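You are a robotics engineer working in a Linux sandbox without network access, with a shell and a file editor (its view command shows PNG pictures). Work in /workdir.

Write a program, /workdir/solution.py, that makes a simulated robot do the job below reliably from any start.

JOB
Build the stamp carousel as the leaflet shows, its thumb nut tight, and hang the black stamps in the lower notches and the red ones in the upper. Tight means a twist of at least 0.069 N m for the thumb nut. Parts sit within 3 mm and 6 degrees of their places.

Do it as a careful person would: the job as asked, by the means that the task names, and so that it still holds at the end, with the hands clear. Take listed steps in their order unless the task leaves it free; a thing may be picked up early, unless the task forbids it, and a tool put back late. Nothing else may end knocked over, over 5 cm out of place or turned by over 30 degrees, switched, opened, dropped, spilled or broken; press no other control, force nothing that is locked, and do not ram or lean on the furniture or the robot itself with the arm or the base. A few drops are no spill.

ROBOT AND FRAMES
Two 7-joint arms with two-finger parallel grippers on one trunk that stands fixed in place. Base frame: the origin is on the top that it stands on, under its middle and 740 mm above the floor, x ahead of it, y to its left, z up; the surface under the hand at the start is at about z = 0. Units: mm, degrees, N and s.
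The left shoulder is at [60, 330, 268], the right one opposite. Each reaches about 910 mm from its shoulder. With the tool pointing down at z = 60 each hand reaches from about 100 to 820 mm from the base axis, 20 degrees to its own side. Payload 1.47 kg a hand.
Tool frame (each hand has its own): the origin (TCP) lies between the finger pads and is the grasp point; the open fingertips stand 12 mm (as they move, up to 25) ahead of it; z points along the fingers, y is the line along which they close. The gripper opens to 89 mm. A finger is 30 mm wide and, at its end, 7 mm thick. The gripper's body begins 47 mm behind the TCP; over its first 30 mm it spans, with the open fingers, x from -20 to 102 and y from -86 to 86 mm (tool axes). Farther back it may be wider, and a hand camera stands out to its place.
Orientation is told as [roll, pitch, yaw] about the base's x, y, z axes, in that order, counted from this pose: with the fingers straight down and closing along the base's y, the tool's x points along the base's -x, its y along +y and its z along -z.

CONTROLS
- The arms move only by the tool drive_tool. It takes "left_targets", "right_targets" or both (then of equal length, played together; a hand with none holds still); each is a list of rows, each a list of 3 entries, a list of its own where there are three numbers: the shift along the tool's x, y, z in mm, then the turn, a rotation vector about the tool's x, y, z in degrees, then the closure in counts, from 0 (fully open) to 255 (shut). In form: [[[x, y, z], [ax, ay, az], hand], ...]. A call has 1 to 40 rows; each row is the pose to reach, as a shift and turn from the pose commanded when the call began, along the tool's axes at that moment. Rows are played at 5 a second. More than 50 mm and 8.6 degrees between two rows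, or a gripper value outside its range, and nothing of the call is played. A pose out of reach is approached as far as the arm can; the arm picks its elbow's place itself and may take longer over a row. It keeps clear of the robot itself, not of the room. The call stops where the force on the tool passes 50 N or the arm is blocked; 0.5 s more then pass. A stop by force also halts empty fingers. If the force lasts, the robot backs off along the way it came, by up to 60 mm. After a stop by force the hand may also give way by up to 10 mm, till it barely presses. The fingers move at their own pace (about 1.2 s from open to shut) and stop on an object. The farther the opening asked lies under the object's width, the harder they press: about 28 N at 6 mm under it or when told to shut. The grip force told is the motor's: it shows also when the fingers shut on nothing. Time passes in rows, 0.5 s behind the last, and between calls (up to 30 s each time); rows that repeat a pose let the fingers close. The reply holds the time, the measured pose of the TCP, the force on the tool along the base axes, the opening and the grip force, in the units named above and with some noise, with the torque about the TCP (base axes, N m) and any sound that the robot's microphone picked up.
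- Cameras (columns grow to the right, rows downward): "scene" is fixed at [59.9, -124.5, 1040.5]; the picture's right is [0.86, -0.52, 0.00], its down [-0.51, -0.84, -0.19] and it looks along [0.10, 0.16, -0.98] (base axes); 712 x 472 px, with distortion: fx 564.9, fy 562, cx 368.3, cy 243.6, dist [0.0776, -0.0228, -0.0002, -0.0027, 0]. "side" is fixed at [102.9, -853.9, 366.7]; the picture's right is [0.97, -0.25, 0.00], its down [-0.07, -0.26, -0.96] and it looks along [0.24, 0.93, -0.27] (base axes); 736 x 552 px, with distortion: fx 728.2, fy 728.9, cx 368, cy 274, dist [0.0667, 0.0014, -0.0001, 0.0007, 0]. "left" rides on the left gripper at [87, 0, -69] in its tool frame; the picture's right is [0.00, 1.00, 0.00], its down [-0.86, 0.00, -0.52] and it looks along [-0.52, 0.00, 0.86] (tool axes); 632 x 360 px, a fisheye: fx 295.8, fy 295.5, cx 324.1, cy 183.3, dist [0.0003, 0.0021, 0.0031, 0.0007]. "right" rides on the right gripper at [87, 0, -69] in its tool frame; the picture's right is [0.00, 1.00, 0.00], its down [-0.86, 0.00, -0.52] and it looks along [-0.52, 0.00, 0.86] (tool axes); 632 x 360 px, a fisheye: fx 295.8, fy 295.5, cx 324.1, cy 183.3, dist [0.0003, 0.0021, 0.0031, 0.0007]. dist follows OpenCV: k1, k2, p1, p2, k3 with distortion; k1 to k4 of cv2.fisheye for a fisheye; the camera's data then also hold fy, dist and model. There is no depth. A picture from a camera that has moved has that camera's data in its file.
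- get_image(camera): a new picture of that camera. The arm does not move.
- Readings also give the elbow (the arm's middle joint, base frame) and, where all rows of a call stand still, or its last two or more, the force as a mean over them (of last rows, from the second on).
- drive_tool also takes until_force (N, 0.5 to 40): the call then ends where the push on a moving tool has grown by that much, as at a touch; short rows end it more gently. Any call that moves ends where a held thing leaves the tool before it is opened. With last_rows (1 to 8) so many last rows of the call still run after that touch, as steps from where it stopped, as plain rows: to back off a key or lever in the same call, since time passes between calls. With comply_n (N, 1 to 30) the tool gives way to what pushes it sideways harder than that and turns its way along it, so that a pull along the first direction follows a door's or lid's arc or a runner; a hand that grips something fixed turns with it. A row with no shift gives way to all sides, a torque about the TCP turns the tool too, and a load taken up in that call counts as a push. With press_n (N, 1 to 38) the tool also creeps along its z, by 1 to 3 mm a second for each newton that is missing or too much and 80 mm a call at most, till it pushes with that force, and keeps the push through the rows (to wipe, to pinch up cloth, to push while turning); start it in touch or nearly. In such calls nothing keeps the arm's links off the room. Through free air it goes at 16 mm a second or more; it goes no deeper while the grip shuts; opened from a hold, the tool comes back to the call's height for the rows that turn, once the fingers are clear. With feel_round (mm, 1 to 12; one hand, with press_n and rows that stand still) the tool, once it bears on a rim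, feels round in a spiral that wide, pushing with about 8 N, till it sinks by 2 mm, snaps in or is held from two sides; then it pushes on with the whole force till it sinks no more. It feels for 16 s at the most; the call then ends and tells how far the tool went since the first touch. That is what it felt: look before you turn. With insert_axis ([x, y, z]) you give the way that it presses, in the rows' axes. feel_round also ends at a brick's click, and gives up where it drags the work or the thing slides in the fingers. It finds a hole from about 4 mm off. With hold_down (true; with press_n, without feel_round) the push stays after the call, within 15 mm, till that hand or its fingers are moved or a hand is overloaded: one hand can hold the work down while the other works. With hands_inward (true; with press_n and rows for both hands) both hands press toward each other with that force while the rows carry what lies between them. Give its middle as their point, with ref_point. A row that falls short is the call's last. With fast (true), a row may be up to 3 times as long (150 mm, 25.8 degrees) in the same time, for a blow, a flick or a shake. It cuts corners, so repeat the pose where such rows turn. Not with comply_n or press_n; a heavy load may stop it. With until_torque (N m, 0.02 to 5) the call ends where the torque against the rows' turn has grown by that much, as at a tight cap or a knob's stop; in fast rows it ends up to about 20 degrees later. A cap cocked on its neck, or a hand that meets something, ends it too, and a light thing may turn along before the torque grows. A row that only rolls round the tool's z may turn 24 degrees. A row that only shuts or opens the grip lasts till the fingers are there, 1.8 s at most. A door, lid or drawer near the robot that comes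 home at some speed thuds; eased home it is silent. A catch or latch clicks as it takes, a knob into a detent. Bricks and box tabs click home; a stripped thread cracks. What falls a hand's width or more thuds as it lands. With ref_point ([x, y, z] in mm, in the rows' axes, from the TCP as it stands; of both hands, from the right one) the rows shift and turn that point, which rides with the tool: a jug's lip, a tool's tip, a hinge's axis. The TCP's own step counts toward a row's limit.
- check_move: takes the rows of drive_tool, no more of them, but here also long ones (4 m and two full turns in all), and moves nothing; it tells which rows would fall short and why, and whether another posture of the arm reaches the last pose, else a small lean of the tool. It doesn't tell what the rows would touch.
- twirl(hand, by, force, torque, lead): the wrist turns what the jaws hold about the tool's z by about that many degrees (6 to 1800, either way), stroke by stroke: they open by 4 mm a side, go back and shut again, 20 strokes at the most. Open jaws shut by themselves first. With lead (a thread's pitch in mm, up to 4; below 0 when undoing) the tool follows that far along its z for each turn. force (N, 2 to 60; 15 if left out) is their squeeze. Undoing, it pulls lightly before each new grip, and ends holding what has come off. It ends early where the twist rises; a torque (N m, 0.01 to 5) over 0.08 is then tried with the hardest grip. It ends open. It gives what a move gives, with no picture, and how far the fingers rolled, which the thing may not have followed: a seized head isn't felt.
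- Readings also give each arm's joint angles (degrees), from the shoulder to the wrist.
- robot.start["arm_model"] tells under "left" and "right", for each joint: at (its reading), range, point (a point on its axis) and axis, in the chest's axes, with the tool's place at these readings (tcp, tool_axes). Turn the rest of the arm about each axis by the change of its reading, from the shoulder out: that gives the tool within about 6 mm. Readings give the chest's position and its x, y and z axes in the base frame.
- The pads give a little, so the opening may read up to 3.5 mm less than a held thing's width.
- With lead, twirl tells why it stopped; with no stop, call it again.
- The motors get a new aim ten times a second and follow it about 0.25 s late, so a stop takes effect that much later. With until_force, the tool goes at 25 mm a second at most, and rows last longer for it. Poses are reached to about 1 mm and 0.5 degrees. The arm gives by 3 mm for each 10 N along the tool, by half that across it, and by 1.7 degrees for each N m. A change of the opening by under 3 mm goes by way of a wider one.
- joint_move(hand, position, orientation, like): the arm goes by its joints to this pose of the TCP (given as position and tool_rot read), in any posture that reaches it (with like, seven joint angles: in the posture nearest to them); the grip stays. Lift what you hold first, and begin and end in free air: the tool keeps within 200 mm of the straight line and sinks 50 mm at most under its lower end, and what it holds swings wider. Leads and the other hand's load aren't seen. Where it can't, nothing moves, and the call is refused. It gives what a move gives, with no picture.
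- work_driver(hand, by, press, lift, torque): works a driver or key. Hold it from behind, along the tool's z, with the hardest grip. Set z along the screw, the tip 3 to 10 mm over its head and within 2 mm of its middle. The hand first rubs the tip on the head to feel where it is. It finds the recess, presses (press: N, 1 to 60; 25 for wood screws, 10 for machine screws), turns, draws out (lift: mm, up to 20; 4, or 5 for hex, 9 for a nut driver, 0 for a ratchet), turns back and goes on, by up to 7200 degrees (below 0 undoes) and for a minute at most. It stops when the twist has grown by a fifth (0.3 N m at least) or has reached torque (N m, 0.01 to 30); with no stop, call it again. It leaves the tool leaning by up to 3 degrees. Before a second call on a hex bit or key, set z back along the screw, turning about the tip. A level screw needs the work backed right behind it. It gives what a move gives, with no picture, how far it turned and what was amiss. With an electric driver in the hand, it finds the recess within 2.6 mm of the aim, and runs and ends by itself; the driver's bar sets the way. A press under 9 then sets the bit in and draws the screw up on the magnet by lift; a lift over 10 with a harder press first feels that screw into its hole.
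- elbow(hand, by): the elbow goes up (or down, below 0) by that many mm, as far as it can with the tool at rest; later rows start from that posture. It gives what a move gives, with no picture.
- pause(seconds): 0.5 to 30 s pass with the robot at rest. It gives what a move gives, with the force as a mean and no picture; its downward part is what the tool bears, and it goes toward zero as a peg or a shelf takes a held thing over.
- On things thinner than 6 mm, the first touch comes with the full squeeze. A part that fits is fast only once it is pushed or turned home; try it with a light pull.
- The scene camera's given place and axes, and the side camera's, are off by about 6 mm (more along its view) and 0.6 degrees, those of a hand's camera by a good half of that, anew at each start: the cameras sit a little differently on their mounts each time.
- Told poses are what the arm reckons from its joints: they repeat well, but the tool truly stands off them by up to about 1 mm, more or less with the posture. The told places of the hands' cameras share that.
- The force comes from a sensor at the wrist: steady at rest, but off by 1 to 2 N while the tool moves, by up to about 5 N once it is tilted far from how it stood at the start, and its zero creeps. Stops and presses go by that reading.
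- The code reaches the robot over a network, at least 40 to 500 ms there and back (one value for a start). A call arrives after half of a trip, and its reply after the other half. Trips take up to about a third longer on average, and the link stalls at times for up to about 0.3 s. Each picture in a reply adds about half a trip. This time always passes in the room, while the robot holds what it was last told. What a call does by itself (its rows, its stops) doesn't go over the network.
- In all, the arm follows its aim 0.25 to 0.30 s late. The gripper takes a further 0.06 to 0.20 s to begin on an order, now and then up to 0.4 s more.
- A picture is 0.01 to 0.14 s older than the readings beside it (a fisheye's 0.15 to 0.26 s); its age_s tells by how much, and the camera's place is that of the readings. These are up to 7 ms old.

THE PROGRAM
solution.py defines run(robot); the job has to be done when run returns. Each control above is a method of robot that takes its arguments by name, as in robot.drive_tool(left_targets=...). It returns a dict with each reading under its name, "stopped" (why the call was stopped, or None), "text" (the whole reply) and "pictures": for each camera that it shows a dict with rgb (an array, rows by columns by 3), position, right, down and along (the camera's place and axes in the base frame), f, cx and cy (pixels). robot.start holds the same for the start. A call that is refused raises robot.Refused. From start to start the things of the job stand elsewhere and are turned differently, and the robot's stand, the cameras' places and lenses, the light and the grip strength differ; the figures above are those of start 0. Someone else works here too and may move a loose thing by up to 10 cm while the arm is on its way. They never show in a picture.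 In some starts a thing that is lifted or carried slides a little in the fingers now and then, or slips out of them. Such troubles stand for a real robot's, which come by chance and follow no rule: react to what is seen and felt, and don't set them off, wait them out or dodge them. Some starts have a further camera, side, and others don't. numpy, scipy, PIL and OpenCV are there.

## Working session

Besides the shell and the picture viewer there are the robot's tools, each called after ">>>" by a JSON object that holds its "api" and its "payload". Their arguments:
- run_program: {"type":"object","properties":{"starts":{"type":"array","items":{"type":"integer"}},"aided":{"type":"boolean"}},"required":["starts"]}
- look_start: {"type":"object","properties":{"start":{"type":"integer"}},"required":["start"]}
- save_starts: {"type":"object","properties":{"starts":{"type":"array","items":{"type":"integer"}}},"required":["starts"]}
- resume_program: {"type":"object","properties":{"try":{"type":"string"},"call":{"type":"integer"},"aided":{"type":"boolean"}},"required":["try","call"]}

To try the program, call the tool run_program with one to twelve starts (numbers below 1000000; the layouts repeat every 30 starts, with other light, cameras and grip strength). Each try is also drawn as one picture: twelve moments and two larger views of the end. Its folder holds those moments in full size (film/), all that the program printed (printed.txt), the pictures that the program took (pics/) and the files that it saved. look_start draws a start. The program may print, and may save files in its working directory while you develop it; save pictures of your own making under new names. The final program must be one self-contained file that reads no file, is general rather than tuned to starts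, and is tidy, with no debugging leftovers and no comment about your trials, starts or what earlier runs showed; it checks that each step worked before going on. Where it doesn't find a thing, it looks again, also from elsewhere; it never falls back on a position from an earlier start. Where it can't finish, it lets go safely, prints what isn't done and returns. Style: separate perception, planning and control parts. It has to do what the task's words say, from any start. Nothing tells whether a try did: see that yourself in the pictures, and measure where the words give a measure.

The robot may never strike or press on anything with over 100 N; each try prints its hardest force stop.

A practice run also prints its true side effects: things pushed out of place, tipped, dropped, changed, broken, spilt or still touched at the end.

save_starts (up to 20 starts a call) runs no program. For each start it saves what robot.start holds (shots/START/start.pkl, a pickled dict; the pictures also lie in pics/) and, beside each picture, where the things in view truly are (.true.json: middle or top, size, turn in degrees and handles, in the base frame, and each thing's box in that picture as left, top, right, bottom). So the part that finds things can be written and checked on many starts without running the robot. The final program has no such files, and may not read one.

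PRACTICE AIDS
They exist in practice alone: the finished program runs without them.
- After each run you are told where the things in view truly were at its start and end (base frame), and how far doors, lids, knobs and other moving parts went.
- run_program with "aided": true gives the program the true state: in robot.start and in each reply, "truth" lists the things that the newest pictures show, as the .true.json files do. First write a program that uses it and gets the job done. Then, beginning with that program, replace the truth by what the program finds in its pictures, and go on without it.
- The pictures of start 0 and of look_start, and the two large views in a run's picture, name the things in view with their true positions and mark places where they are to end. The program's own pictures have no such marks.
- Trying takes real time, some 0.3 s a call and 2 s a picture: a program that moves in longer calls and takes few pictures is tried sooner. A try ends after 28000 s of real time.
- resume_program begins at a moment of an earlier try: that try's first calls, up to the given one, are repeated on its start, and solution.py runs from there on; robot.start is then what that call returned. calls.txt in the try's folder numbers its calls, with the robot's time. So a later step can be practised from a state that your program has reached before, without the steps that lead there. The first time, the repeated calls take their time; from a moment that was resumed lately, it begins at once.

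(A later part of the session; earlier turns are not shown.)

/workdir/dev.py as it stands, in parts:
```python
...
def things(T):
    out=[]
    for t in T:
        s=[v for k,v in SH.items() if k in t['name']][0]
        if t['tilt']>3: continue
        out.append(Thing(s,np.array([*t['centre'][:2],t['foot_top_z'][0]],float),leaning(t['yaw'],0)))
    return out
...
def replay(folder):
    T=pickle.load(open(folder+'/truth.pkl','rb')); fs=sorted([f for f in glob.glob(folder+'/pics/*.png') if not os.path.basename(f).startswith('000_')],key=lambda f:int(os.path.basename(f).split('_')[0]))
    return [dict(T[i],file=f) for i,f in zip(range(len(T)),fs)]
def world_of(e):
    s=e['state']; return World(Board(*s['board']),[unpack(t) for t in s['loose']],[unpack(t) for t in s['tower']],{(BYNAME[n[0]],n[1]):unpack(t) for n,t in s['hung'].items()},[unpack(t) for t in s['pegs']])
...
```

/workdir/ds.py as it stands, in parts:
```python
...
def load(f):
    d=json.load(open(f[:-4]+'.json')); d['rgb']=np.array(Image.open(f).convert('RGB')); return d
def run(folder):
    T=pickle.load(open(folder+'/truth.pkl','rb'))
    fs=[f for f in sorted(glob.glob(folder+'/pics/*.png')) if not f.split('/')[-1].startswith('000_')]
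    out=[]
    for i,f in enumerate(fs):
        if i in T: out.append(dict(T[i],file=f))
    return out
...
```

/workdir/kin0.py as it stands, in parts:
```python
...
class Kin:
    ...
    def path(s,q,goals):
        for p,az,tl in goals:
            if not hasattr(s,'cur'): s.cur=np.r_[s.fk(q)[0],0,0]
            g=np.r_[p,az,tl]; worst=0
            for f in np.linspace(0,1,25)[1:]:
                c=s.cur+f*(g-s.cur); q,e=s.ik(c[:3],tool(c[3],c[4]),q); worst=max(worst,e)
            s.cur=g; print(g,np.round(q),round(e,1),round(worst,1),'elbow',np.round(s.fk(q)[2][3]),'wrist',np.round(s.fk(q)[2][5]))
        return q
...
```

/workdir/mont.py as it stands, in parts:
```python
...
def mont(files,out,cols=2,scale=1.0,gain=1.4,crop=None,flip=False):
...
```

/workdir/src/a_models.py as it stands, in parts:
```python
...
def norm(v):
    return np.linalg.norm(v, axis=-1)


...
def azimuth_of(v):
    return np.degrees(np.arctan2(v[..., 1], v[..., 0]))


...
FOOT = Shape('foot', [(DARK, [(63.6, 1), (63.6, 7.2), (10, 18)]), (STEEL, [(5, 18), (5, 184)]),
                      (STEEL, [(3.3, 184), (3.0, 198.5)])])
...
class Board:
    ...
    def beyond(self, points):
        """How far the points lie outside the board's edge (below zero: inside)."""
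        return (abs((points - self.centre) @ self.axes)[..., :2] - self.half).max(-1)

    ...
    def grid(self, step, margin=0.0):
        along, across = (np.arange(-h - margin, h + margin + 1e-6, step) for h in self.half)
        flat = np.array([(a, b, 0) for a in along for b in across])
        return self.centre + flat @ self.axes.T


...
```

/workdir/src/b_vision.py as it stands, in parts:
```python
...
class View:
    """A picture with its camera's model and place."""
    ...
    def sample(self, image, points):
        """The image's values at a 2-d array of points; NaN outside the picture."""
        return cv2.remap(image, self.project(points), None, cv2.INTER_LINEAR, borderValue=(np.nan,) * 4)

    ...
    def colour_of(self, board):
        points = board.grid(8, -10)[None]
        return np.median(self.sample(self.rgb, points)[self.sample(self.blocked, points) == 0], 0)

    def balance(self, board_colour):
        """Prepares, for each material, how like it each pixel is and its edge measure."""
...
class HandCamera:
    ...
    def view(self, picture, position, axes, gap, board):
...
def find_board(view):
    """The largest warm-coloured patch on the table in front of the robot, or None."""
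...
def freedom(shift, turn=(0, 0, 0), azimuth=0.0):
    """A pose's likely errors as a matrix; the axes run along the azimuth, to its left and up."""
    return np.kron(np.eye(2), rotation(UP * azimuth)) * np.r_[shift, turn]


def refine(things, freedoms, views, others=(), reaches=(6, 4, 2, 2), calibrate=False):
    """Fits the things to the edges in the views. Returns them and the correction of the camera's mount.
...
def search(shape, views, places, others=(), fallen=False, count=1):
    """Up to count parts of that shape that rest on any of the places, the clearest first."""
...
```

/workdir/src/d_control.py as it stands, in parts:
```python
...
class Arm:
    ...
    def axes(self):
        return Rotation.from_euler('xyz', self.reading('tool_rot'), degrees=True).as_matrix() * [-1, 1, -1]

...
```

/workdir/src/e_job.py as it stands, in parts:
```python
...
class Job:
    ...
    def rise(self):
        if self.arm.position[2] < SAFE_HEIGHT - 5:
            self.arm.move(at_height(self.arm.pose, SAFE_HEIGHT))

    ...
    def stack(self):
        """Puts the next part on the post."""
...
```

```bash
cd /workdir && for s in 1 7 13; do echo == $s; grep -n "Setback" runs/023_start$s/log.txt | cut -c1-150; done; grep -n -B8 -m2 "Setback" runs/023_start7/log.txt | cut -c1-260
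```

```text
== 1
150:Setback: the fingers did not find the sleeve.
179:Setback: neither hand can take the sleeve.
209:Setback: neither hand can take the sleeve.
239:Setback: neither hand can take the sleeve.
269:Setback: neither hand can take the sleeve.
299:Setback: neither hand can take the sleeve.
329:Setback: neither hand can take the sleeve.
359:Setback: neither hand can take the sleeve.
389:Setback: neither hand can take the sleeve.
419:Setback: neither hand can take the sleeve.
449:Setback: neither hand can take the sleeve.
479:Setback: neither hand can take the sleeve.
509:Setback: neither hand can take the sleeve.
539:Setback: neither hand can take the sleeve.
569:Setback: neither hand can take the sleeve.
599:Setback: neither hand can take the sleeve.
629:Setback: neither hand can take the sleeve.
== 7
144:Setback: something is in the way of the sleeve.
178:Setback: something is in the way of the sleeve.
212:Setback: something is in the way of the sleeve.
227:Setback: the left hand did not get where it was sent.
229:Setback: the left hand did not get where it was sent.
231:Setback: the left hand did not get where it was sent.
233:Setback: the left hand did not get where it was sent.
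235:Setback: the left hand did not get where it was sent.
237:Setback: the left hand did not get where it was sent.
239:Setback: the left hand did not get where it was sent.
241:Setback: the left hand did not get where it was sent.
243:Setback: the left hand did not get where it was sent.
245:Setback: the left hand did not get where it was sent.
247:Setback: the left hand did not get where it was sent.
249:Setback: the left hand did not get where it was sent.
251:Setback: the left hand did not get where it was sent.
263:Setback: the left hand did not get where it was sent.
266:Setback: the left hand did not get where it was sent.
== 13
151:Setback: something is in the way of the sleeve.
191:Setback: the sleeve is not where it was.
207:Setback: the left hand did not get where it was sent.
209:Setback: the left hand did not get where it was sent.
211:Setback: the left hand did not get where it was sent.
213:Setback: the left hand did not get where it was sent.
215:Setback: the left hand did not get where it was sent.
217:Setback: the left hand did not get where it was sent.
219:Setback: the left hand did not get where it was sent.
221:Setback: the left hand did not get where it was sent.
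223:Setback: the left hand did not get where it was sent.
225:Setback: the left hand did not get where it was sent.
227:Setback: the left hand did not get where it was sent.
229:Setback: the left hand did not get where it was sent.
231:Setback: the left hand did not get where it was sent.
233:Setback: the left hand did not get where it was sent.
235:Setback: the left hand did not get where it was sent.
238:Setback: the left hand did not get where it was sent.
136-160 IMAGE 28 stack>fetch>pick
137-   score confirm sleev 0.43
138-   score confirm sleev 0.44
139-  # confirm sleev e=211.0,-47.3,-26.5
140-161 256.3 l drive 522.4,-57.0,96.4,295.3,40.2 F -1.8,0.8,4.4 Tz -0.02 g 44.5 q 2,30,43,122,57,-2,92 
141-162 257.5 l drive until_force=5 521.9,-57.2,91.4,295.3,40.1 F 0.2,0.6,0.5 Tz -0.04 g 44.8 q 2,31,44,122,58,-2,91 STOP
142-163 258.6 l drive until_force=5 521.9,-58.2,89.1,295.2,40.0 F -0.1,0.2,0.5 Tz 0.0 g 44.8 q 2,31,43,121,57,-2,91 STOP
143-164 259.7 l drive until_force=5 521.5,-57.4,88.2,295.2,39.9 F -0.1,0.1,1.0 Tz 0.01 g 44.8 q 2,32,43,121,58,-2,91 STOP
144:Setback: something is in the way of the sleeve.
--
170-198 315.8 l drive 555.1,-39.5,174.7,310.2,9.8 F 0.4,0.0,0.2 Tz 0.0 g 44.8 q 36,24,1,96,3,50,165 
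171-200 IMAGE 34 stack>fetch>pick
172-   score confirm sleev 0.67
173-   score confirm sleev 0.66
174-  # confirm sleev e=242.3,-22.8,-26.5
175-201 318.6 l drive 550.6,-33.8,96.3,310.0,40.0 F -1.3,0.5,2.5 Tz 0.03 g 44.8 q 5,30,36,126,29,-11,131 
176-202 319.9 l drive until_force=5 550.3,-34.2,87.3,310.0,39.9 F -1.4,0.3,1.1 Tz -0.05 g 44.8 q 5,31,37,126,29,-12,131 STOP
177-203 321.0 l drive until_force=5 550.7,-33.7,87.5,310.1,40.0 F -1.6,0.7,1.7 Tz -0.05 g 44.8 q 4,31,37,126,29,-12,130 STOP
178:Setback: something is in the way of the sleeve.
```

View /workdir/start0/pics/000_scene.png

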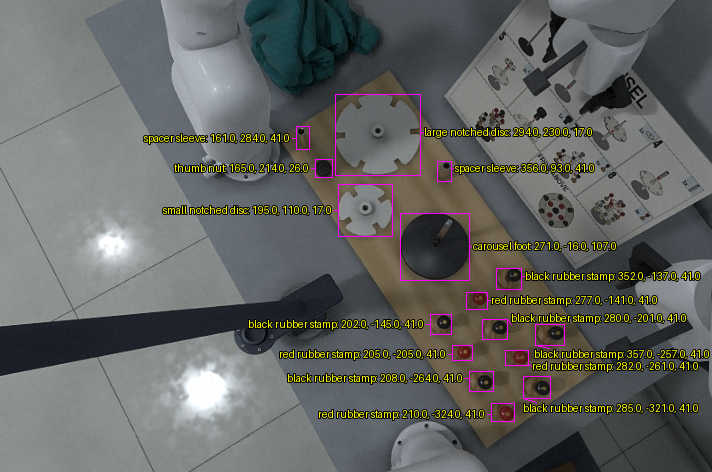

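```bash
cd /workdir && sed -n 213,232p runs/023_start7/log.txt | cut -c1-300; echo; sed -n 192,211p runs/023_start13/log.txt | cut -c1-300; echo; sed -n 151,180p runs/023_start1/log.txt | cut -c1-220
```

```text
244 388.1 l drive 575.7,-44.9,83.1,24.7,39.9 F -2.0,1.4,1.2 Tz 0.01 g 59.3 q 58,37,-15,99,-46,41,-74 
245 389.3 l drive 544.1,-60.3,125.0,24.6,39.8 F 0.5,0.4,0.7 Tz -0.01 g 57.8 q 61,31,-14,101,-45,46,-74 
246 391.2 l drive 543.2,-60.4,329.5,24.7,39.7 F 0.6,0.5,0.1 Tz -0.03 g 57.8 q 59,19,-10,86,-38,69,-93 
247 393.0 l drive 543.2,-60.6,330.0,24.6,39.8 F 0.2,0.4,0.4 Tz -0.03 g 88.9 q 59,19,-10,86,-38,69,-93 
248 394.9 l joint 575.4,-45.6,330.4,110.3,-10.1 F 0.6,0.4,0.6 Tz -0.02 g 88.9 q 34,27,-1,66,6,79,-37 
250 396.9 l drive 575.0,-46.0,290.6,109.6,-10.1 F 0.3,0.3,0.7 Tz 0.0 g 88.9 q 34,26,-0,74,6,72,-38 
252 IMAGE 41 recover>take_stock>looks
254 402.0 l drive 575.3,-45.7,290.0,190.1,-10.4 F 0.6,0.2,0.7 Tz 0.0 g 88.9 q 48,28,-14,72,-1,74,47 
256 IMAGE 42 recover>take_stock>looks
258 407.0 l drive 574.6,-45.3,289.4,269.9,-9.9 F 0.1,0.2,0.1 Tz 0.01 g 88.9 q 45,54,-22,27,10,107,123 
260 IMAGE 43 recover>take_stock>looks
   score check_loose sleev 0.52
  # take_stock red s e=-0.1,0.5,-0.4 | red s e=-0.5,0.1,-0.4 | red s e=0.5,0.4,-0.4 | red s e=-0.1,0.2,-0.4 | black e=0.3,0.6,-0.4 | black e=-0.2,-0.1,-0.4 | black e=-0.2,0.4,-0.4 | black e=0.1,-0.1,-0.4 | black e=0.5,0.3,-0.4 | black e=0.2,0.3,-0.4 | small e=0.5,1.0,0.0 y-0.2 | thumb e=-0.3,-0.1,-0
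261 409.2 l drive 573.5,-45.4,290.8,269.8,-9.9 F 0.3,0.0,0.2 Tz 0.01 g 88.9 q 45,53,-22,27,10,107,123  left hand out of reach, approached as far as the arm can: row 1 (row 1: the arm is stretched; short by 20.0 mm and 0.0 degrees)
Setback: the left hand did not get where it was sent.
263 411.4 l drive 573.5,-45.2,293.1,269.8,-9.9 F 0.6,0.4,0.7 Tz 0.01 g 88.9 q 44,54,-22,25,10,108,123  left hand out of reach, approached as far as the arm can: row 1 (row 1: the arm is stretched; short by 36.0 mm and 0.0 degrees)
Setback: the left hand did not get where it was sent.
265 413.4 l drive 572.9,-44.8,295.5,269.7,-9.8 F -0.2,0.5,0.5 Tz 0.0 g 88.9 q 44,55,-22,23,10,109,123  left hand out of reach, approached as far as the arm can: row 1 (row 1: the arm is stretched; short by 35.0 mm and 0.0 degrees)
Setback: the left hand did not get where it was sent.
267 415.3 l drive 571.8,-43.8,298.1,269.7,-9.9 F 0.3,0.5,0.1 Tz 0.0 g 88.9 q 44,55,-21,23,9,109,123  left hand out of reach, approached as far as the arm can: row 1 (row 1: the arm is stretched; short by 32.0 mm and 0.0 degrees)

218 344.7 l drive 562.7,-151.9,175.7,159.7,-10.0 F 0.0,0.6,-0.4 Tz 0.0 g 56.4 q 48,42,-5,68,-2,61,25 
219 346.0 l drive 553.2,-148.6,229.9,159.7,-9.9 F -0.4,0.6,-0.3 Tz 0.01 g 56.4 q 48,38,-4,66,-1,67,25 
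220 347.4 l drive 552.8,-149.2,328.8,159.6,-10.2 F -0.1,0.2,-0.7 Tz 0.02 g 56.4 q 47,45,-4,38,-2,88,24 
221 349.3 l drive 553.1,-148.4,329.4,159.6,-10.2 F -0.5,0.5,-0.4 Tz 0.01 g 88.3 q 47,44,-4,39,-2,88,24 
222 351.2 l joint 561.1,-150.8,328.9,110.1,-10.5 F -0.2,0.3,-0.2 Tz 0.03 g 88.3 q 41,55,6,20,-0,96,-26 
224 354.0 l drive 562.3,-151.3,290.2,109.8,-9.6 F -0.6,0.3,-0.6 Tz 0.03 g 88.3 q 35,45,16,45,-8,82,-24 
226 IMAGE 34 recover>take_stock>looks
228 359.5 l drive 562.2,-152.5,289.2,190.3,-9.9 F -0.4,0.3,-0.6 Tz 0.01 g 88.3 q 47,56,-2,24,-7,94,56 
230 IMAGE 35 recover>take_stock>looks
231 check NO left hand would fall short: row 3, 4, 5, 6 (row 3: the arm is stretched; short by 1.0 mm and 40.0 degrees; no clear posture reaches the last pose from here; it does with the tool turned by [-21.0, -21
232 check NO left hand would fall short: row 1, 2, 3, 4, 5, 6 (row 1: the arm is stretched; short by 30.0 mm and 0.0 degrees; no clear posture reaches the last pose from here; it does with the tool turned by [-21.
233 check NO left hand would fall short: row 1, 2, 3, 4, 5, 6 (row 1: the arm is stretched; short by 60.0 mm and 0.0 degrees; no clear posture reaches the last pose from here; it does with the tool turned by [-21.
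   score check_loose sleev 0.31
  # take_stock red s e=-1.3,0.4,-0.4 | red s e=-0.6,0.3,-0.4 | red s e=-1.0,-0.5,-0.4 | red s e=-1.4,-0.3,-0.4 | black e=-1.0,0.3,-0.4 | black e=-0.5,-0.4,-0.4 | black e=-1.3,0.4,-0.4 | black e=-0.1,0.2,-0.4 | black e=-0.4,-0.2,-0.4 | black e=-1.2,-0.4,-0.4 | small e=0.5,0.8,0.0 y-0.2 | thumb e=0.2,
234 368.0 l drive 561.8,-151.5,290.3,190.3,-9.9 F -0.1,0.3,-0.5 Tz 0.0 g 88.3 q 47,56,-2,24,-7,94,56  left hand out of reach, approached as far as the arm can: row 1 (row 1: the arm is stretched; short by 19.0 mm and 0.0 degrees)
Setback: the left hand did not get where it was sent.
236 370.1 l drive 561.7,-150.3,292.3,190.3,-9.8 F 0.0,0.1,-0.5 Tz 0.01 g 88.3 q 47,55,-2,25,-7,94,56  left hand out of reach, approached as far as the arm can: row 1 (row 1: the arm is stretched; short by 38.0 mm and 0.0 degrees)
Setback: the left hand did not get where it was sent.
238 372.2 l drive 560.9,-149.7,295.3,190.2,-9.9 F -0.1,0.4,-0.2 Tz 0.01 g 88.3 q 47,55,-2,25,-7,94,56  left hand out of reach, approached as far as the arm can: row 1 (row 1: the arm is stretched; short by 35.0 mm and 0.0 degrees)
Setback: the left hand did not get where it was sent.

172 297.7 l drive 489.9,-64.0,57.3,279.7,40.2 F -1.0,-0.6,0.2 Tz 0.04 g 45.2 q 13,30,29,119,72,14,67 
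173 299.1 l drive 483.9,-28.6,99.6,279.9,40.3 F -0.3,0.0,0.3 Tz 0.04 g 45.2 q 10,19,28,126,70,21,70 
174 301.3 l drive 483.2,-28.7,330.3,279.9,40.3 F -0.3,-0.1,0.1 Tz 0.03 g 45.2 q 9,-5,22,117,44,47,106 
175 303.5 l drive 483.2,-28.9,329.8,279.8,40.3 F -0.2,-0.1,-0.1 Tz 0.03 g 88.8 q 9,-5,22,117,44,47,106 
176 307.1 l joint 490.4,-63.9,329.8,110.1,-9.7 F -0.2,-0.2,0.2 Tz 0.0 g 88.8 q 38,14,4,85,4,72,-30 
178 309.1 l drive 490.0,-63.3,291.4,109.7,-10.5 F -0.4,0.2,0.3 Tz 0.01 g 88.8 q 37,13,4,93,5,65,-31 
180 IMAGE 29 recover>take_stock>looks
182 314.8 l drive 489.9,-64.2,290.2,190.1,-10.2 F 0.1,-0.1,0.1 Tz 0.0 g 88.8 q 48,16,-3,88,-8,70,58 
184 IMAGE 30 recover>take_stock>looks
186 320.2 l drive 490.9,-63.1,289.8,270.3,-9.9 F 0.3,0.1,0.0 Tz 0.0 g 88.8 q 56,30,-16,66,0,91,132 
188 IMAGE 31 recover>take_stock>looks
   score check_loose sleev 0.03
  # take_stock red s e=-0.4,0.5,-0.4 | red s e=-0.3,0.1,-0.4 | red s e=-0.3,0.3,-0.4 | red s e=-0.2,0.3,-0.4 | black e=-0.4,0.5,-0.4 | black e=-0.1,0.1,-0.4 | black e=-0.2,0.3,-0.4 | black e=-0.1,0.1,-0.4 | black e=-1.1,
189 332.0 l drive 490.7,-63.4,330.2,270.2,-10.2 F -0.3,0.0,-0.1 Tz -0.01 g 88.8 q 54,33,-16,55,1,100,131 
190 336.1 l joint 296.8,-14.3,329.4,100.0,-4.9 F 0.1,-0.3,0.2 Tz 0.0 g 88.8 q 53,-16,1,118,3,74,-27 
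192 338.3 l drive 296.8,-14.5,285.8,100.0,-5.1 F 0.1,-0.4,0.0 Tz 0.0 g 88.8 q 53,-15,2,124,3,66,-27 
194 IMAGE 32 stack>measure_carousel>looks
196 345.6 l drive 297.5,-14.7,284.8,250.0,-4.8 F 0.1,-0.1,0.2 Tz 0.0 g 88.8 q 34,-10,22,117,-0,75,125 
198 IMAGE 33 stack>measure_carousel>looks
   score fit_carousel large 0.67
  # measure_carousel foot e=-1.0,-0.1,0.2 | large e=0.0,-0.1,0.0 y-0.2
199 348.5 l drive 297.2,-14.6,330.2,250.0,-4.7 F -0.1,0.0,0.1 Tz 0.0 g 88.8 q 33,-10,22,110,-0,82,125 
200 350.5 l drive 297.1,-14.6,329.9,249.9,-4.8 F 0.0,-0.2,0.2 Tz 0.0 g 44.4 q 33,-10,22,110,-0,82,125 
201 355.2 l joint 400.2,330.5,349.2,120.0,0.0 F 0.3,-0.2,0.3 Tz -0.01 g 44.4 q 1,-27,-1,122,-0,84,-60 
202 357.6 l joint 368.8,867.4,349.6,120.1,-0.1 F -0.3,-0.2,0.1 Tz 0.0 g 44.4 q -59,36,-2,46,1,98,-120 
203 359.9 l joint -200.1,779.6,380.5,240.0,0.1 F 0.2,0.0,-0.1 Tz 0.0 g 44.4 q -117,10,-4,80,1,90,-60 
204 362.4 r joint 399.5,-330.0,349.8,-120.1,-0.1 F -0.3,-0.2,0.4 Tz -0.01 g 88.8 q 0,-27,-0,122,0,84,-60 
205 364.4 r drive 399.7,-330.3,349.7,-120.2,-0.2 F -0.2,-0.3,0.2 Tz -0.01 g 45.2 q 0,-27,-0,122,0,84,-60 
Setback: neither hand can take the sleeve.
207 367.9 r drive 399.7,-330.3,349.7,-120.2,-0.2 F 0.0,-0.3,0.1 Tz -0.01 g 88.8 q 0,-27,-0,122,0,84,-60 
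```

```bash
cd /workdir && cat ds.py mont.py
cat > tmp/t24.py <<'E'
import sys; sys.path.insert(0,"."); from dev import *
step=5.
x,y=np.meshgrid(np.arange(-100,800,step),np.arange(-700,700,step),indexing='ij'); P=np.stack([x,y,0*x],-1)
def bare(view,board):
    L=np.log(view.sample(cv2.GaussianBlur(view.rgb,(0,0),1),P)+3); F=np.dstack([L[...,1],L[...,0]-L[...,2],L[...,0]-L[...,1]])
    out=board.beyond(P); ref=np.nanmedian(F[(out>12)&(out<30)],0); F=F-ref
    ok=(F[...,0]<0.3)&(F[...,0]>-0.9)&(abs(F[...,1])<0.06)&(abs(F[...,2])<0.06)|(out<15)
    ok=cv2.morphologyEx(ok.astype(np.uint8),cv2.MORPH_CLOSE,np.ones((2,2)))
    ok=cv2.morphologyEx(ok,cv2.MORPH_OPEN,np.ones((7,7)))
    n,lab=cv2.connectedComponents(ok); return lab==np.median(lab[out<0])
ims=[]
fs=[ds.run(f)[0]['file'] for f in ds.FOLDERS]+[replay(f)[0]['file'] for f in glob.glob('runs/023*')]
for f in fs:
    v=View(ds.load(f)); b=find_board(v); m=bare(v,b)
    im=np.nan_to_num(v.sample(v.rgb,P))*1.4
    e=m&~cv2.erode(m.astype(np.uint8),np.ones((3,3))).astype(bool); im[e]=(255,0,255)
    ims.append(im[::-1,::-1])
mont([np.clip(i,0,255).astype(np.uint8) for i in ims],'tmp/m.png',cols=5,gain=1,scale=1)
E
export OMP_NUM_THREADS=1; python3 tmp/t24.py
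```

```text
import pickle,glob,json,numpy as np
from PIL import Image
def load(f):
    d=json.load(open(f[:-4]+'.json')); d['rgb']=np.array(Image.open(f).convert('RGB')); return d
def run(folder):
    T=pickle.load(open(folder+'/truth.pkl','rb'))
    fs=[f for f in sorted(glob.glob(folder+'/pics/*.png')) if not f.split('/')[-1].startswith('000_')]
    out=[]
    for i,f in enumerate(fs):
        if i in T: out.append(dict(T[i],file=f))
    return out
FOLDERS=sorted(glob.glob('runs/022_start*'),key=lambda s:int(s.split('start')[1]))
import sys, numpy as np, cv2
from PIL import Image
def mont(files,out,cols=2,scale=1.0,gain=1.4,crop=None,flip=False):
    ims=[]
    for f in files:
        im=np.array(Image.open(f).convert('RGB')) if isinstance(f,str) else f
        if crop: im=im[crop[1]:crop[3],crop[0]:crop[2]]
        if flip: im=im[::-1,::-1]
        im=cv2.resize(im,None,fx=scale,fy=scale,interpolation=cv2.INTER_CUBIC if scale>1 else cv2.INTER_AREA)
        im=np.clip(im*float(gain),0,255).astype(np.uint8)
        if isinstance(f,str): cv2.putText(im,f.split('/')[-1][:-4],(3,14),0,0.5,(255,255,0),1)
        ims.append(im)
    h=max(i.shape[0] for i in ims); w=max(i.shape[1] for i in ims)
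    rows=(len(ims)+cols-1)//cols
    M=np.zeros((rows*h,cols*w,3),np.uint8)
    for k,im in enumerate(ims): M[k//cols*h:k//cols*h+im.shape[0],k%cols*w:k%cols*w+im.shape[1]]=im
    Image.fromarray(M).save(out)
```

View /workdir/tmp/m.png

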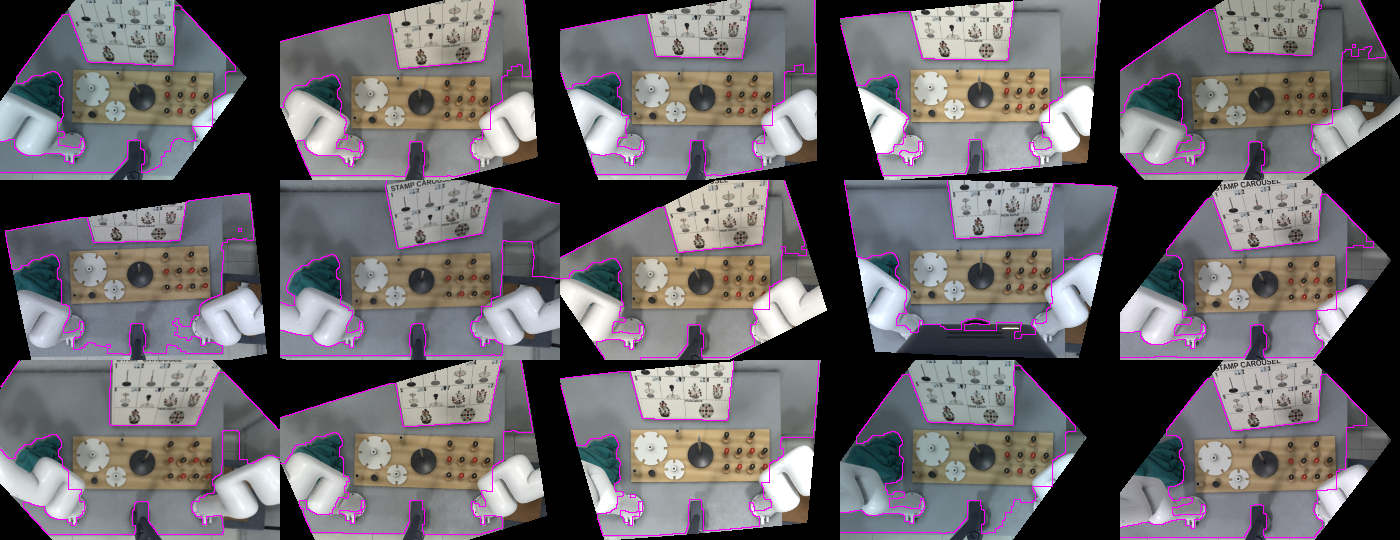

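```bash
cd /workdir && cat > tmp/t25.py <<'E'
import sys; sys.path.insert(0,"."); from dev import *
for f in ds.FOLDERS:
    R=ds.run(f); v=View(ds.load(R[0]['file'])); b=find_board(v); v.balance(v.colour_of(b)); T=things(R[0]['truth'])
    foot=[t for t in T if t.shape is FOOT][0]
    e0=v.eye.copy(); a0=v.axes.copy()
    seen=search(FOOT,[v],b.grid(4,-60))
    v.eye=v.eye+foot.origin-seen[0].origin
    refine(T,[freedom([0,0,0])]*len(T),[v],reaches=(4,3,2),calibrate=True)
    b2=find_board(v)
    print(f[5:],foot.origin-seen[0].origin,(b.centre-foot.origin)@b.axes,(b2.centre-foot.origin)@b2.axes,b2.half,azimuth_of(b2.axes[:,0]).round(1),round(foot.yaw,1))
for f in sorted(glob.glob('runs/023*')):
    E=replay(f); old=set()
    for i,e in enumerate(E):
        if not e['state'] or not e['truth']: continue
        for t in world_of(e).loose:
            k=(t.shape.name,*(t.origin/10).round())
            if k not in old and min(norm(np.array(x['centre'])-t.middle) for x in E[0]['truth']+e['truth'])>6: print(f,i,e['tag'],t.shape.name,t.origin,round(t.lean))
            old.add(k)
E
export OMP_NUM_THREADS=1; python3 tmp/t25.py
```

```text
022_start1 [-8.43  2.01  0.  ] [  0.93 -12.18   0.  ] [ 3.27 -2.87  0.  ] [344.53 130.13] 89.2 -91.0
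022_start5 [ 4.91 -6.19  0.  ] [11.  1.  0.] [ 5. -3.  0.] [342. 130.] 90.0 -90.0
022_start6 [-6.02  0.61  0.  ] [  3. -11.   0.] [ 3.43 -3.38  0.  ] [344.32 129.85] 89.6 -90.0
022_start7 [ -1.87 -13.29   0.  ] [17. -5.  0.] [ 5. -3.  0.] [342. 130.] 90.0 -90.0
022_start8 [-9.21 -5.62  0.  ] [  8.54 -14.13   0.  ] [ 3.32 -4.03  0.  ] [344.35 129.77] 92.0 -88.0
022_start9 [-4.01 -7.4   0.  ] [11.77 -8.35  0.  ] [ 4.33 -3.83  0.  ] [344.28 129.66] 91.9 -88.0
022_start10 [ 0.61 -7.96  0.  ] [13.05 -3.44  0.  ] [ 4.21 -3.26  0.  ] [344.35 129.59] 91.5 -89.0
022_start11 [16.19 -6.34  0.  ] [11. 12.  0.] [ 5. -4.  0.] [342. 128.] 90.0 -90.0
022_start12 [-10.64  -7.65   0.  ] [ 11.61 -14.93   0.  ] [ 5. -4.  0.] [342. 128.] 90.0 -90.0
022_start13 [6.46 8.31 0.  ] [-5.7  2.7  0. ] [ 3.12 -4.09  0.  ] [344.51 129.82] 91.7 -88.0
022_start22 [-1.52 -2.99  0.  ] [ 4.65 -5.15  0.  ] [ 3.31 -2.92  0.  ] [345.09 129.54] 89.3 -91.0
022_start29 [-4.72  0.1   0.  ] [ 3.06 -8.03  0.  ] [ 3.73 -3.19  0.  ] [344.53 129.86] 88.6 -91.0
runs/023_start1 7 survey>looks sleeve [494.6 -72.8   0. ] 0
runs/023_start1 32 stack>measure_carousel>looks sleeve [291.18 -31.11 108.04] 102
runs/023_start13 7 survey>looks sleeve [ 510.84 -154.12    0.  ] 0
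runs/023_start13 31 stack>measure_carousel>looks sleeve [ 562.19 -152.72    0.  ] 0
runs/023_start7 7 survey>looks sleeve [527.38 -64.13   0.  ] 0
runs/023_start7 29 recover>take_stock>looks sleeve [525.99 -65.27   0.  ] 0
runs/023_start7 32 stack>measure_carousel>looks sleeve [555.42 -39.79   0.  ] 0
runs/023_start7 38 stack>measure_carousel>looks sleeve [584.48 -38.67   0.  ] 0
runs/023_start7 41 recover>take_stock>looks sleeve [585.75 -39.35   0.  ] 0
```

```bash
cd /workdir && sed -n 1,135p runs/023_start13/log.txt | cut -c1-200 | grep -v IMAGE | sed -n 38,112p
```

```text
  # measure_carousel foot e=0.6,-0.2,0.2
78 142.7 l drive 280.2,-20.8,329.5,250.1,-4.8 F 0.0,0.1,0.2 Tz 0.0 g 88.8 q 34,-11,23,110,0,83,127 
79 144.6 l drive 280.4,-20.8,329.5,250.1,-4.8 F 0.1,0.4,0.3 Tz 0.01 g 45.1 q 34,-11,23,110,0,83,127 
80 147.0 l joint 366.9,86.3,330.1,249.9,10.0 F 0.5,0.0,0.3 Tz 0.01 g 45.1 q 30,-19,2,120,11,77,100 
82 148.1 l drive 366.9,86.4,330.1,249.9,10.0 F 0.2,-0.1,0.3 Tz 0.01 g 45.1 q 30,-19,2,120,11,77,100 
83 149.6 l drive 367.0,86.9,183.0,250.3,10.1 F 0.3,0.4,0.3 Tz 0.01 g 45.1 q 30,-14,4,140,14,52,96 
   score confirm sleev 0.76
   score confirm sleev 0.76
  # confirm sleev e=-0.0,0.7,-0.5
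86 152.8 l drive 370.9,95.1,102.8,249.8,39.9 F -0.2,0.1,-0.4 Tz 0.06 g 45.1 q 29,1,-10,144,55,52,47 
87 155.1 l drive until_force=5 369.7,95.2,62.8,250.1,39.9 F 0.0,-0.1,-0.4 Tz 0.03 g 45.1 q 29,7,-9,144,61,49,40 
88 156.1 l drive until_force=5 370.2,96.2,62.8,250.1,39.9 F 0.0,-0.1,-0.5 Tz 0.03 g 45.1 q 29,7,-9,144,61,49,40 
89 158.0 l drive 370.2,96.1,62.7,250.1,39.9 F 0.1,0.1,-0.2 Tz 0.03 g 16.7 q 29,7,-9,144,61,49,40 
90 159.4 l drive 370.1,96.0,92.8,250.2,39.9 F -0.1,-0.2,-0.5 Tz 0.04 g 16.7 q 29,2,-10,144,56,51,46 
92 163.1 l drive 283.4,-10.7,306.4,249.7,40.0 F -0.1,0.0,-0.7 Tz 0.05 g 16.7 q 35,-26,3,138,45,62,88 
  # sight_load sleev e=-0.1,1.0,0.2
95 165.7 l drive 284.2,-11.3,306.4,249.7,40.0 F 0.1,0.0,-0.7 Tz 0.04 g 16.7 q 35,-26,3,138,45,62,88 
96 171.1 l drive until_force=4 284.3,-12.0,199.8,249.8,40.1 F -0.7,0.1,-1.1 Tz 0.02 g 16.7 q 37,-18,4,148,55,48,73 STOP
97 177.1 l drive until_force=4 284.1,-11.9,80.6,249.7,39.9 F 0.4,0.6,-0.2 Tz 0.01 g 16.7 q 39,1,5,148,75,37,49 STOP
98 178.2 l drive until_force=4 284.2,-11.8,80.6,249.7,39.9 F 0.3,0.2,0.2 Tz 0.03 g 16.7 q 39,1,5,148,75,37,49 STOP
  # sight_load sleev e=-0.4,0.8,-0.7
101 181.6 l drive 284.1,-11.9,80.5,249.7,39.9 F 0.0,0.1,-0.3 Tz 0.04 g 45.1 q 39,2,5,148,75,37,49 
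102 183.2 l drive 296.1,21.9,123.1,249.7,39.9 F 0.0,-0.1,-0.8 Tz 0.03 g 45.1 q 35,-8,2,151,63,44,57 
103 185.1 l drive 295.2,21.5,329.4,249.8,39.9 F 0.1,0.3,-0.8 Tz 0.03 g 45.1 q 30,-28,2,136,43,70,87 
104 187.3 l drive 295.9,21.0,329.9,249.7,39.9 F -0.1,0.2,-0.5 Tz 0.05 g 88.8 q 30,-28,2,136,43,70,87 
105 190.4 l joint 280.1,-22.1,330.0,100.0,-4.9 F -0.2,-0.2,0.1 Tz 0.03 g 88.8 q 54,-16,2,118,3,74,-24 
107 192.5 l drive 281.0,-20.5,285.0,100.1,-4.9 F 0.6,0.2,0.2 Tz 0.0 g 88.8 q 54,-16,2,125,3,66,-25 
111 199.6 l drive 280.6,-21.6,285.1,250.0,-5.0 F 0.3,-0.1,0.1 Tz 0.01 g 88.8 q 34,-11,24,118,0,75,127 
   score fit_carousel foot 0.71
  # measure_carousel foot e=0.4,-0.2,0.2
114 202.3 l drive 281.2,-21.3,329.8,249.9,-4.8 F 0.1,0.0,0.2 Tz 0.01 g 88.8 q 34,-11,24,110,0,83,127 
115 204.7 l drive 281.0,-21.4,329.5,249.9,-4.9 F 0.1,0.1,-0.2 Tz 0.02 g 44.8 q 34,-11,24,110,0,83,127 
116 206.7 l joint 308.1,224.8,329.8,240.2,10.0 F 0.1,0.2,-0.2 Tz 0.02 g 44.8 q 13,-40,1,134,10,88,73 
118 208.7 l drive 307.8,225.0,329.9,240.1,9.8 F 0.1,-0.1,0.0 Tz 0.02 g 44.8 q 13,-39,1,134,10,88,73 
119 210.4 l drive 306.9,225.0,136.2,239.8,10.1 F 0.6,0.4,0.0 Tz 0.01 g 44.8 q 13,-32,3,162,14,54,67 
   score confirm large 0.96
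   score confirm large 0.96
  # confirm large e=-0.2,-0.2,0.0 y-0.3
122 213.5 l drive 310.2,227.6,82.2,239.7,35.1 F 0.1,0.0,-0.5 Tz 0.03 g 44.8 q 15,-9,-15,156,34,57,36 
   score confirm large 0.96
   score confirm large 0.96
  # confirm large e=-0.1,-0.3,0.0 y-0.3
125 217.4 l drive until_force=5 309.7,228.2,42.4,240.2,35.0 F -0.1,-0.1,-0.5 Tz 0.04 g 44.8 q 16,-1,-14,156,41,51,29 
   score confirm large 0.87
   score confirm large 0.93
  # confirm large e=-0.2,-0.4,0.0 y-0.3
128 219.9 l drive until_force=5 309.6,228.4,42.5,240.2,35.0 F -0.1,0.0,-0.6 Tz 0.04 g 44.8 q 16,-1,-14,156,40,51,29 
129 222.4 l drive 309.7,228.3,42.6,239.7,35.0 F 0.0,-0.1,-0.8 Tz 0.03 g 23.2 q 16,-1,-14,156,40,51,29 
130 223.6 l drive 309.9,228.3,72.5,239.7,35.0 F 0.4,-0.3,-1.3 Tz -0.01 g 23.2 q 15,-7,-15,156,35,55,34 
132 227.6 l drive 283.4,-17.3,264.6,239.9,35.0 F 0.1,0.2,-0.9 Tz 0.04 g 23.2 q 28,-19,12,135,44,64,79 
   score sight_load large 0.81
  # sight_load large e=0.3,0.1,-0.2 y-0.2
135 230.1 l drive 282.6,-18.2,264.2,239.9,35.0 F -0.2,0.0,-1.2 Tz 0.05 g 23.2 q 28,-19,12,135,44,64,79 
136 236.8 l drive until_force=4 283.1,-17.8,125.5,239.4,35.0 F -0.1,0.5,-0.2 Tz 0.05 g 23.2 q 30,-4,15,144,54,45,62 STOP
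137 237.9 l drive until_force=4 283.0,-17.8,125.0,239.6,35.1 F 0.0,0.1,-1.1 Tz 0.04 g 23.2 q 30,-4,15,144,55,44,62 STOP
   score sight_load large 0.78
  # sight_load large e=-0.0,0.3,0.2 y-0.2
140 241.5 l drive 283.1,-17.8,125.2,239.6,35.1 F -0.1,0.1,-0.2 Tz 0.05 g 44.3 q 30,-4,15,144,55,44,62 
141 242.8 l drive 299.0,10.0,170.6,239.6,35.0 F -0.3,0.3,-0.4 Tz 0.07 g 44.3 q 26,-11,11,144,48,54,65 
   score part_on_post large 0.88
144 246.0 l drive 298.5,10.2,329.3,239.5,35.0 F 0.1,0.0,-0.6 Tz 0.03 g 44.3 q 24,-21,9,127,40,76,81 
145 248.2 l drive 299.2,9.7,329.9,239.4,35.1 F 0.1,-0.1,-0.6 Tz 0.02 g 88.3 q 24,-21,9,127,40,77,81 
146 251.2 l joint 280.6,-21.4,329.6,99.7,-4.9 F -0.3,0.1,0.1 Tz 0.02 g 88.3 q 54,-16,2,118,3,74,-24 
148 253.3 l drive 280.3,-20.5,284.8,100.4,-5.2 F -0.4,0.0,0.1 Tz 0.02 g 88.3 q 54,-16,2,125,3,66,-24 
152 260.4 l drive 280.6,-21.5,285.3,250.0,-5.3 F -0.2,0.2,-0.2 Tz 0.01 g 88.3 q 34,-11,24,117,0,76,128 
   score fit_carousel large 0.70
  # measure_carousel foot e=0.9,-0.5,0.2 | large e=-0.1,0.5,0.0 y-0.4
155 263.1 l drive 280.0,-21.6,329.6,249.8,-5.3 F -0.1,0.3,0.0 Tz 0.01 g 88.3 q 38,-10,20,110,-1,83,128 
156 265.3 l drive 280.1,-21.6,329.6,249.9,-5.3 F -0.2,0.2,0.1 Tz 0.01 g 44.8 q 38,-10,20,110,-1,83,128 
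157 267.2 l joint 511.0,-154.2,329.2,310.1,10.1 F 0.3,0.0,0.2 Tz 0.03 g 44.8 q 50,32,-5,59,4,79,175 
```

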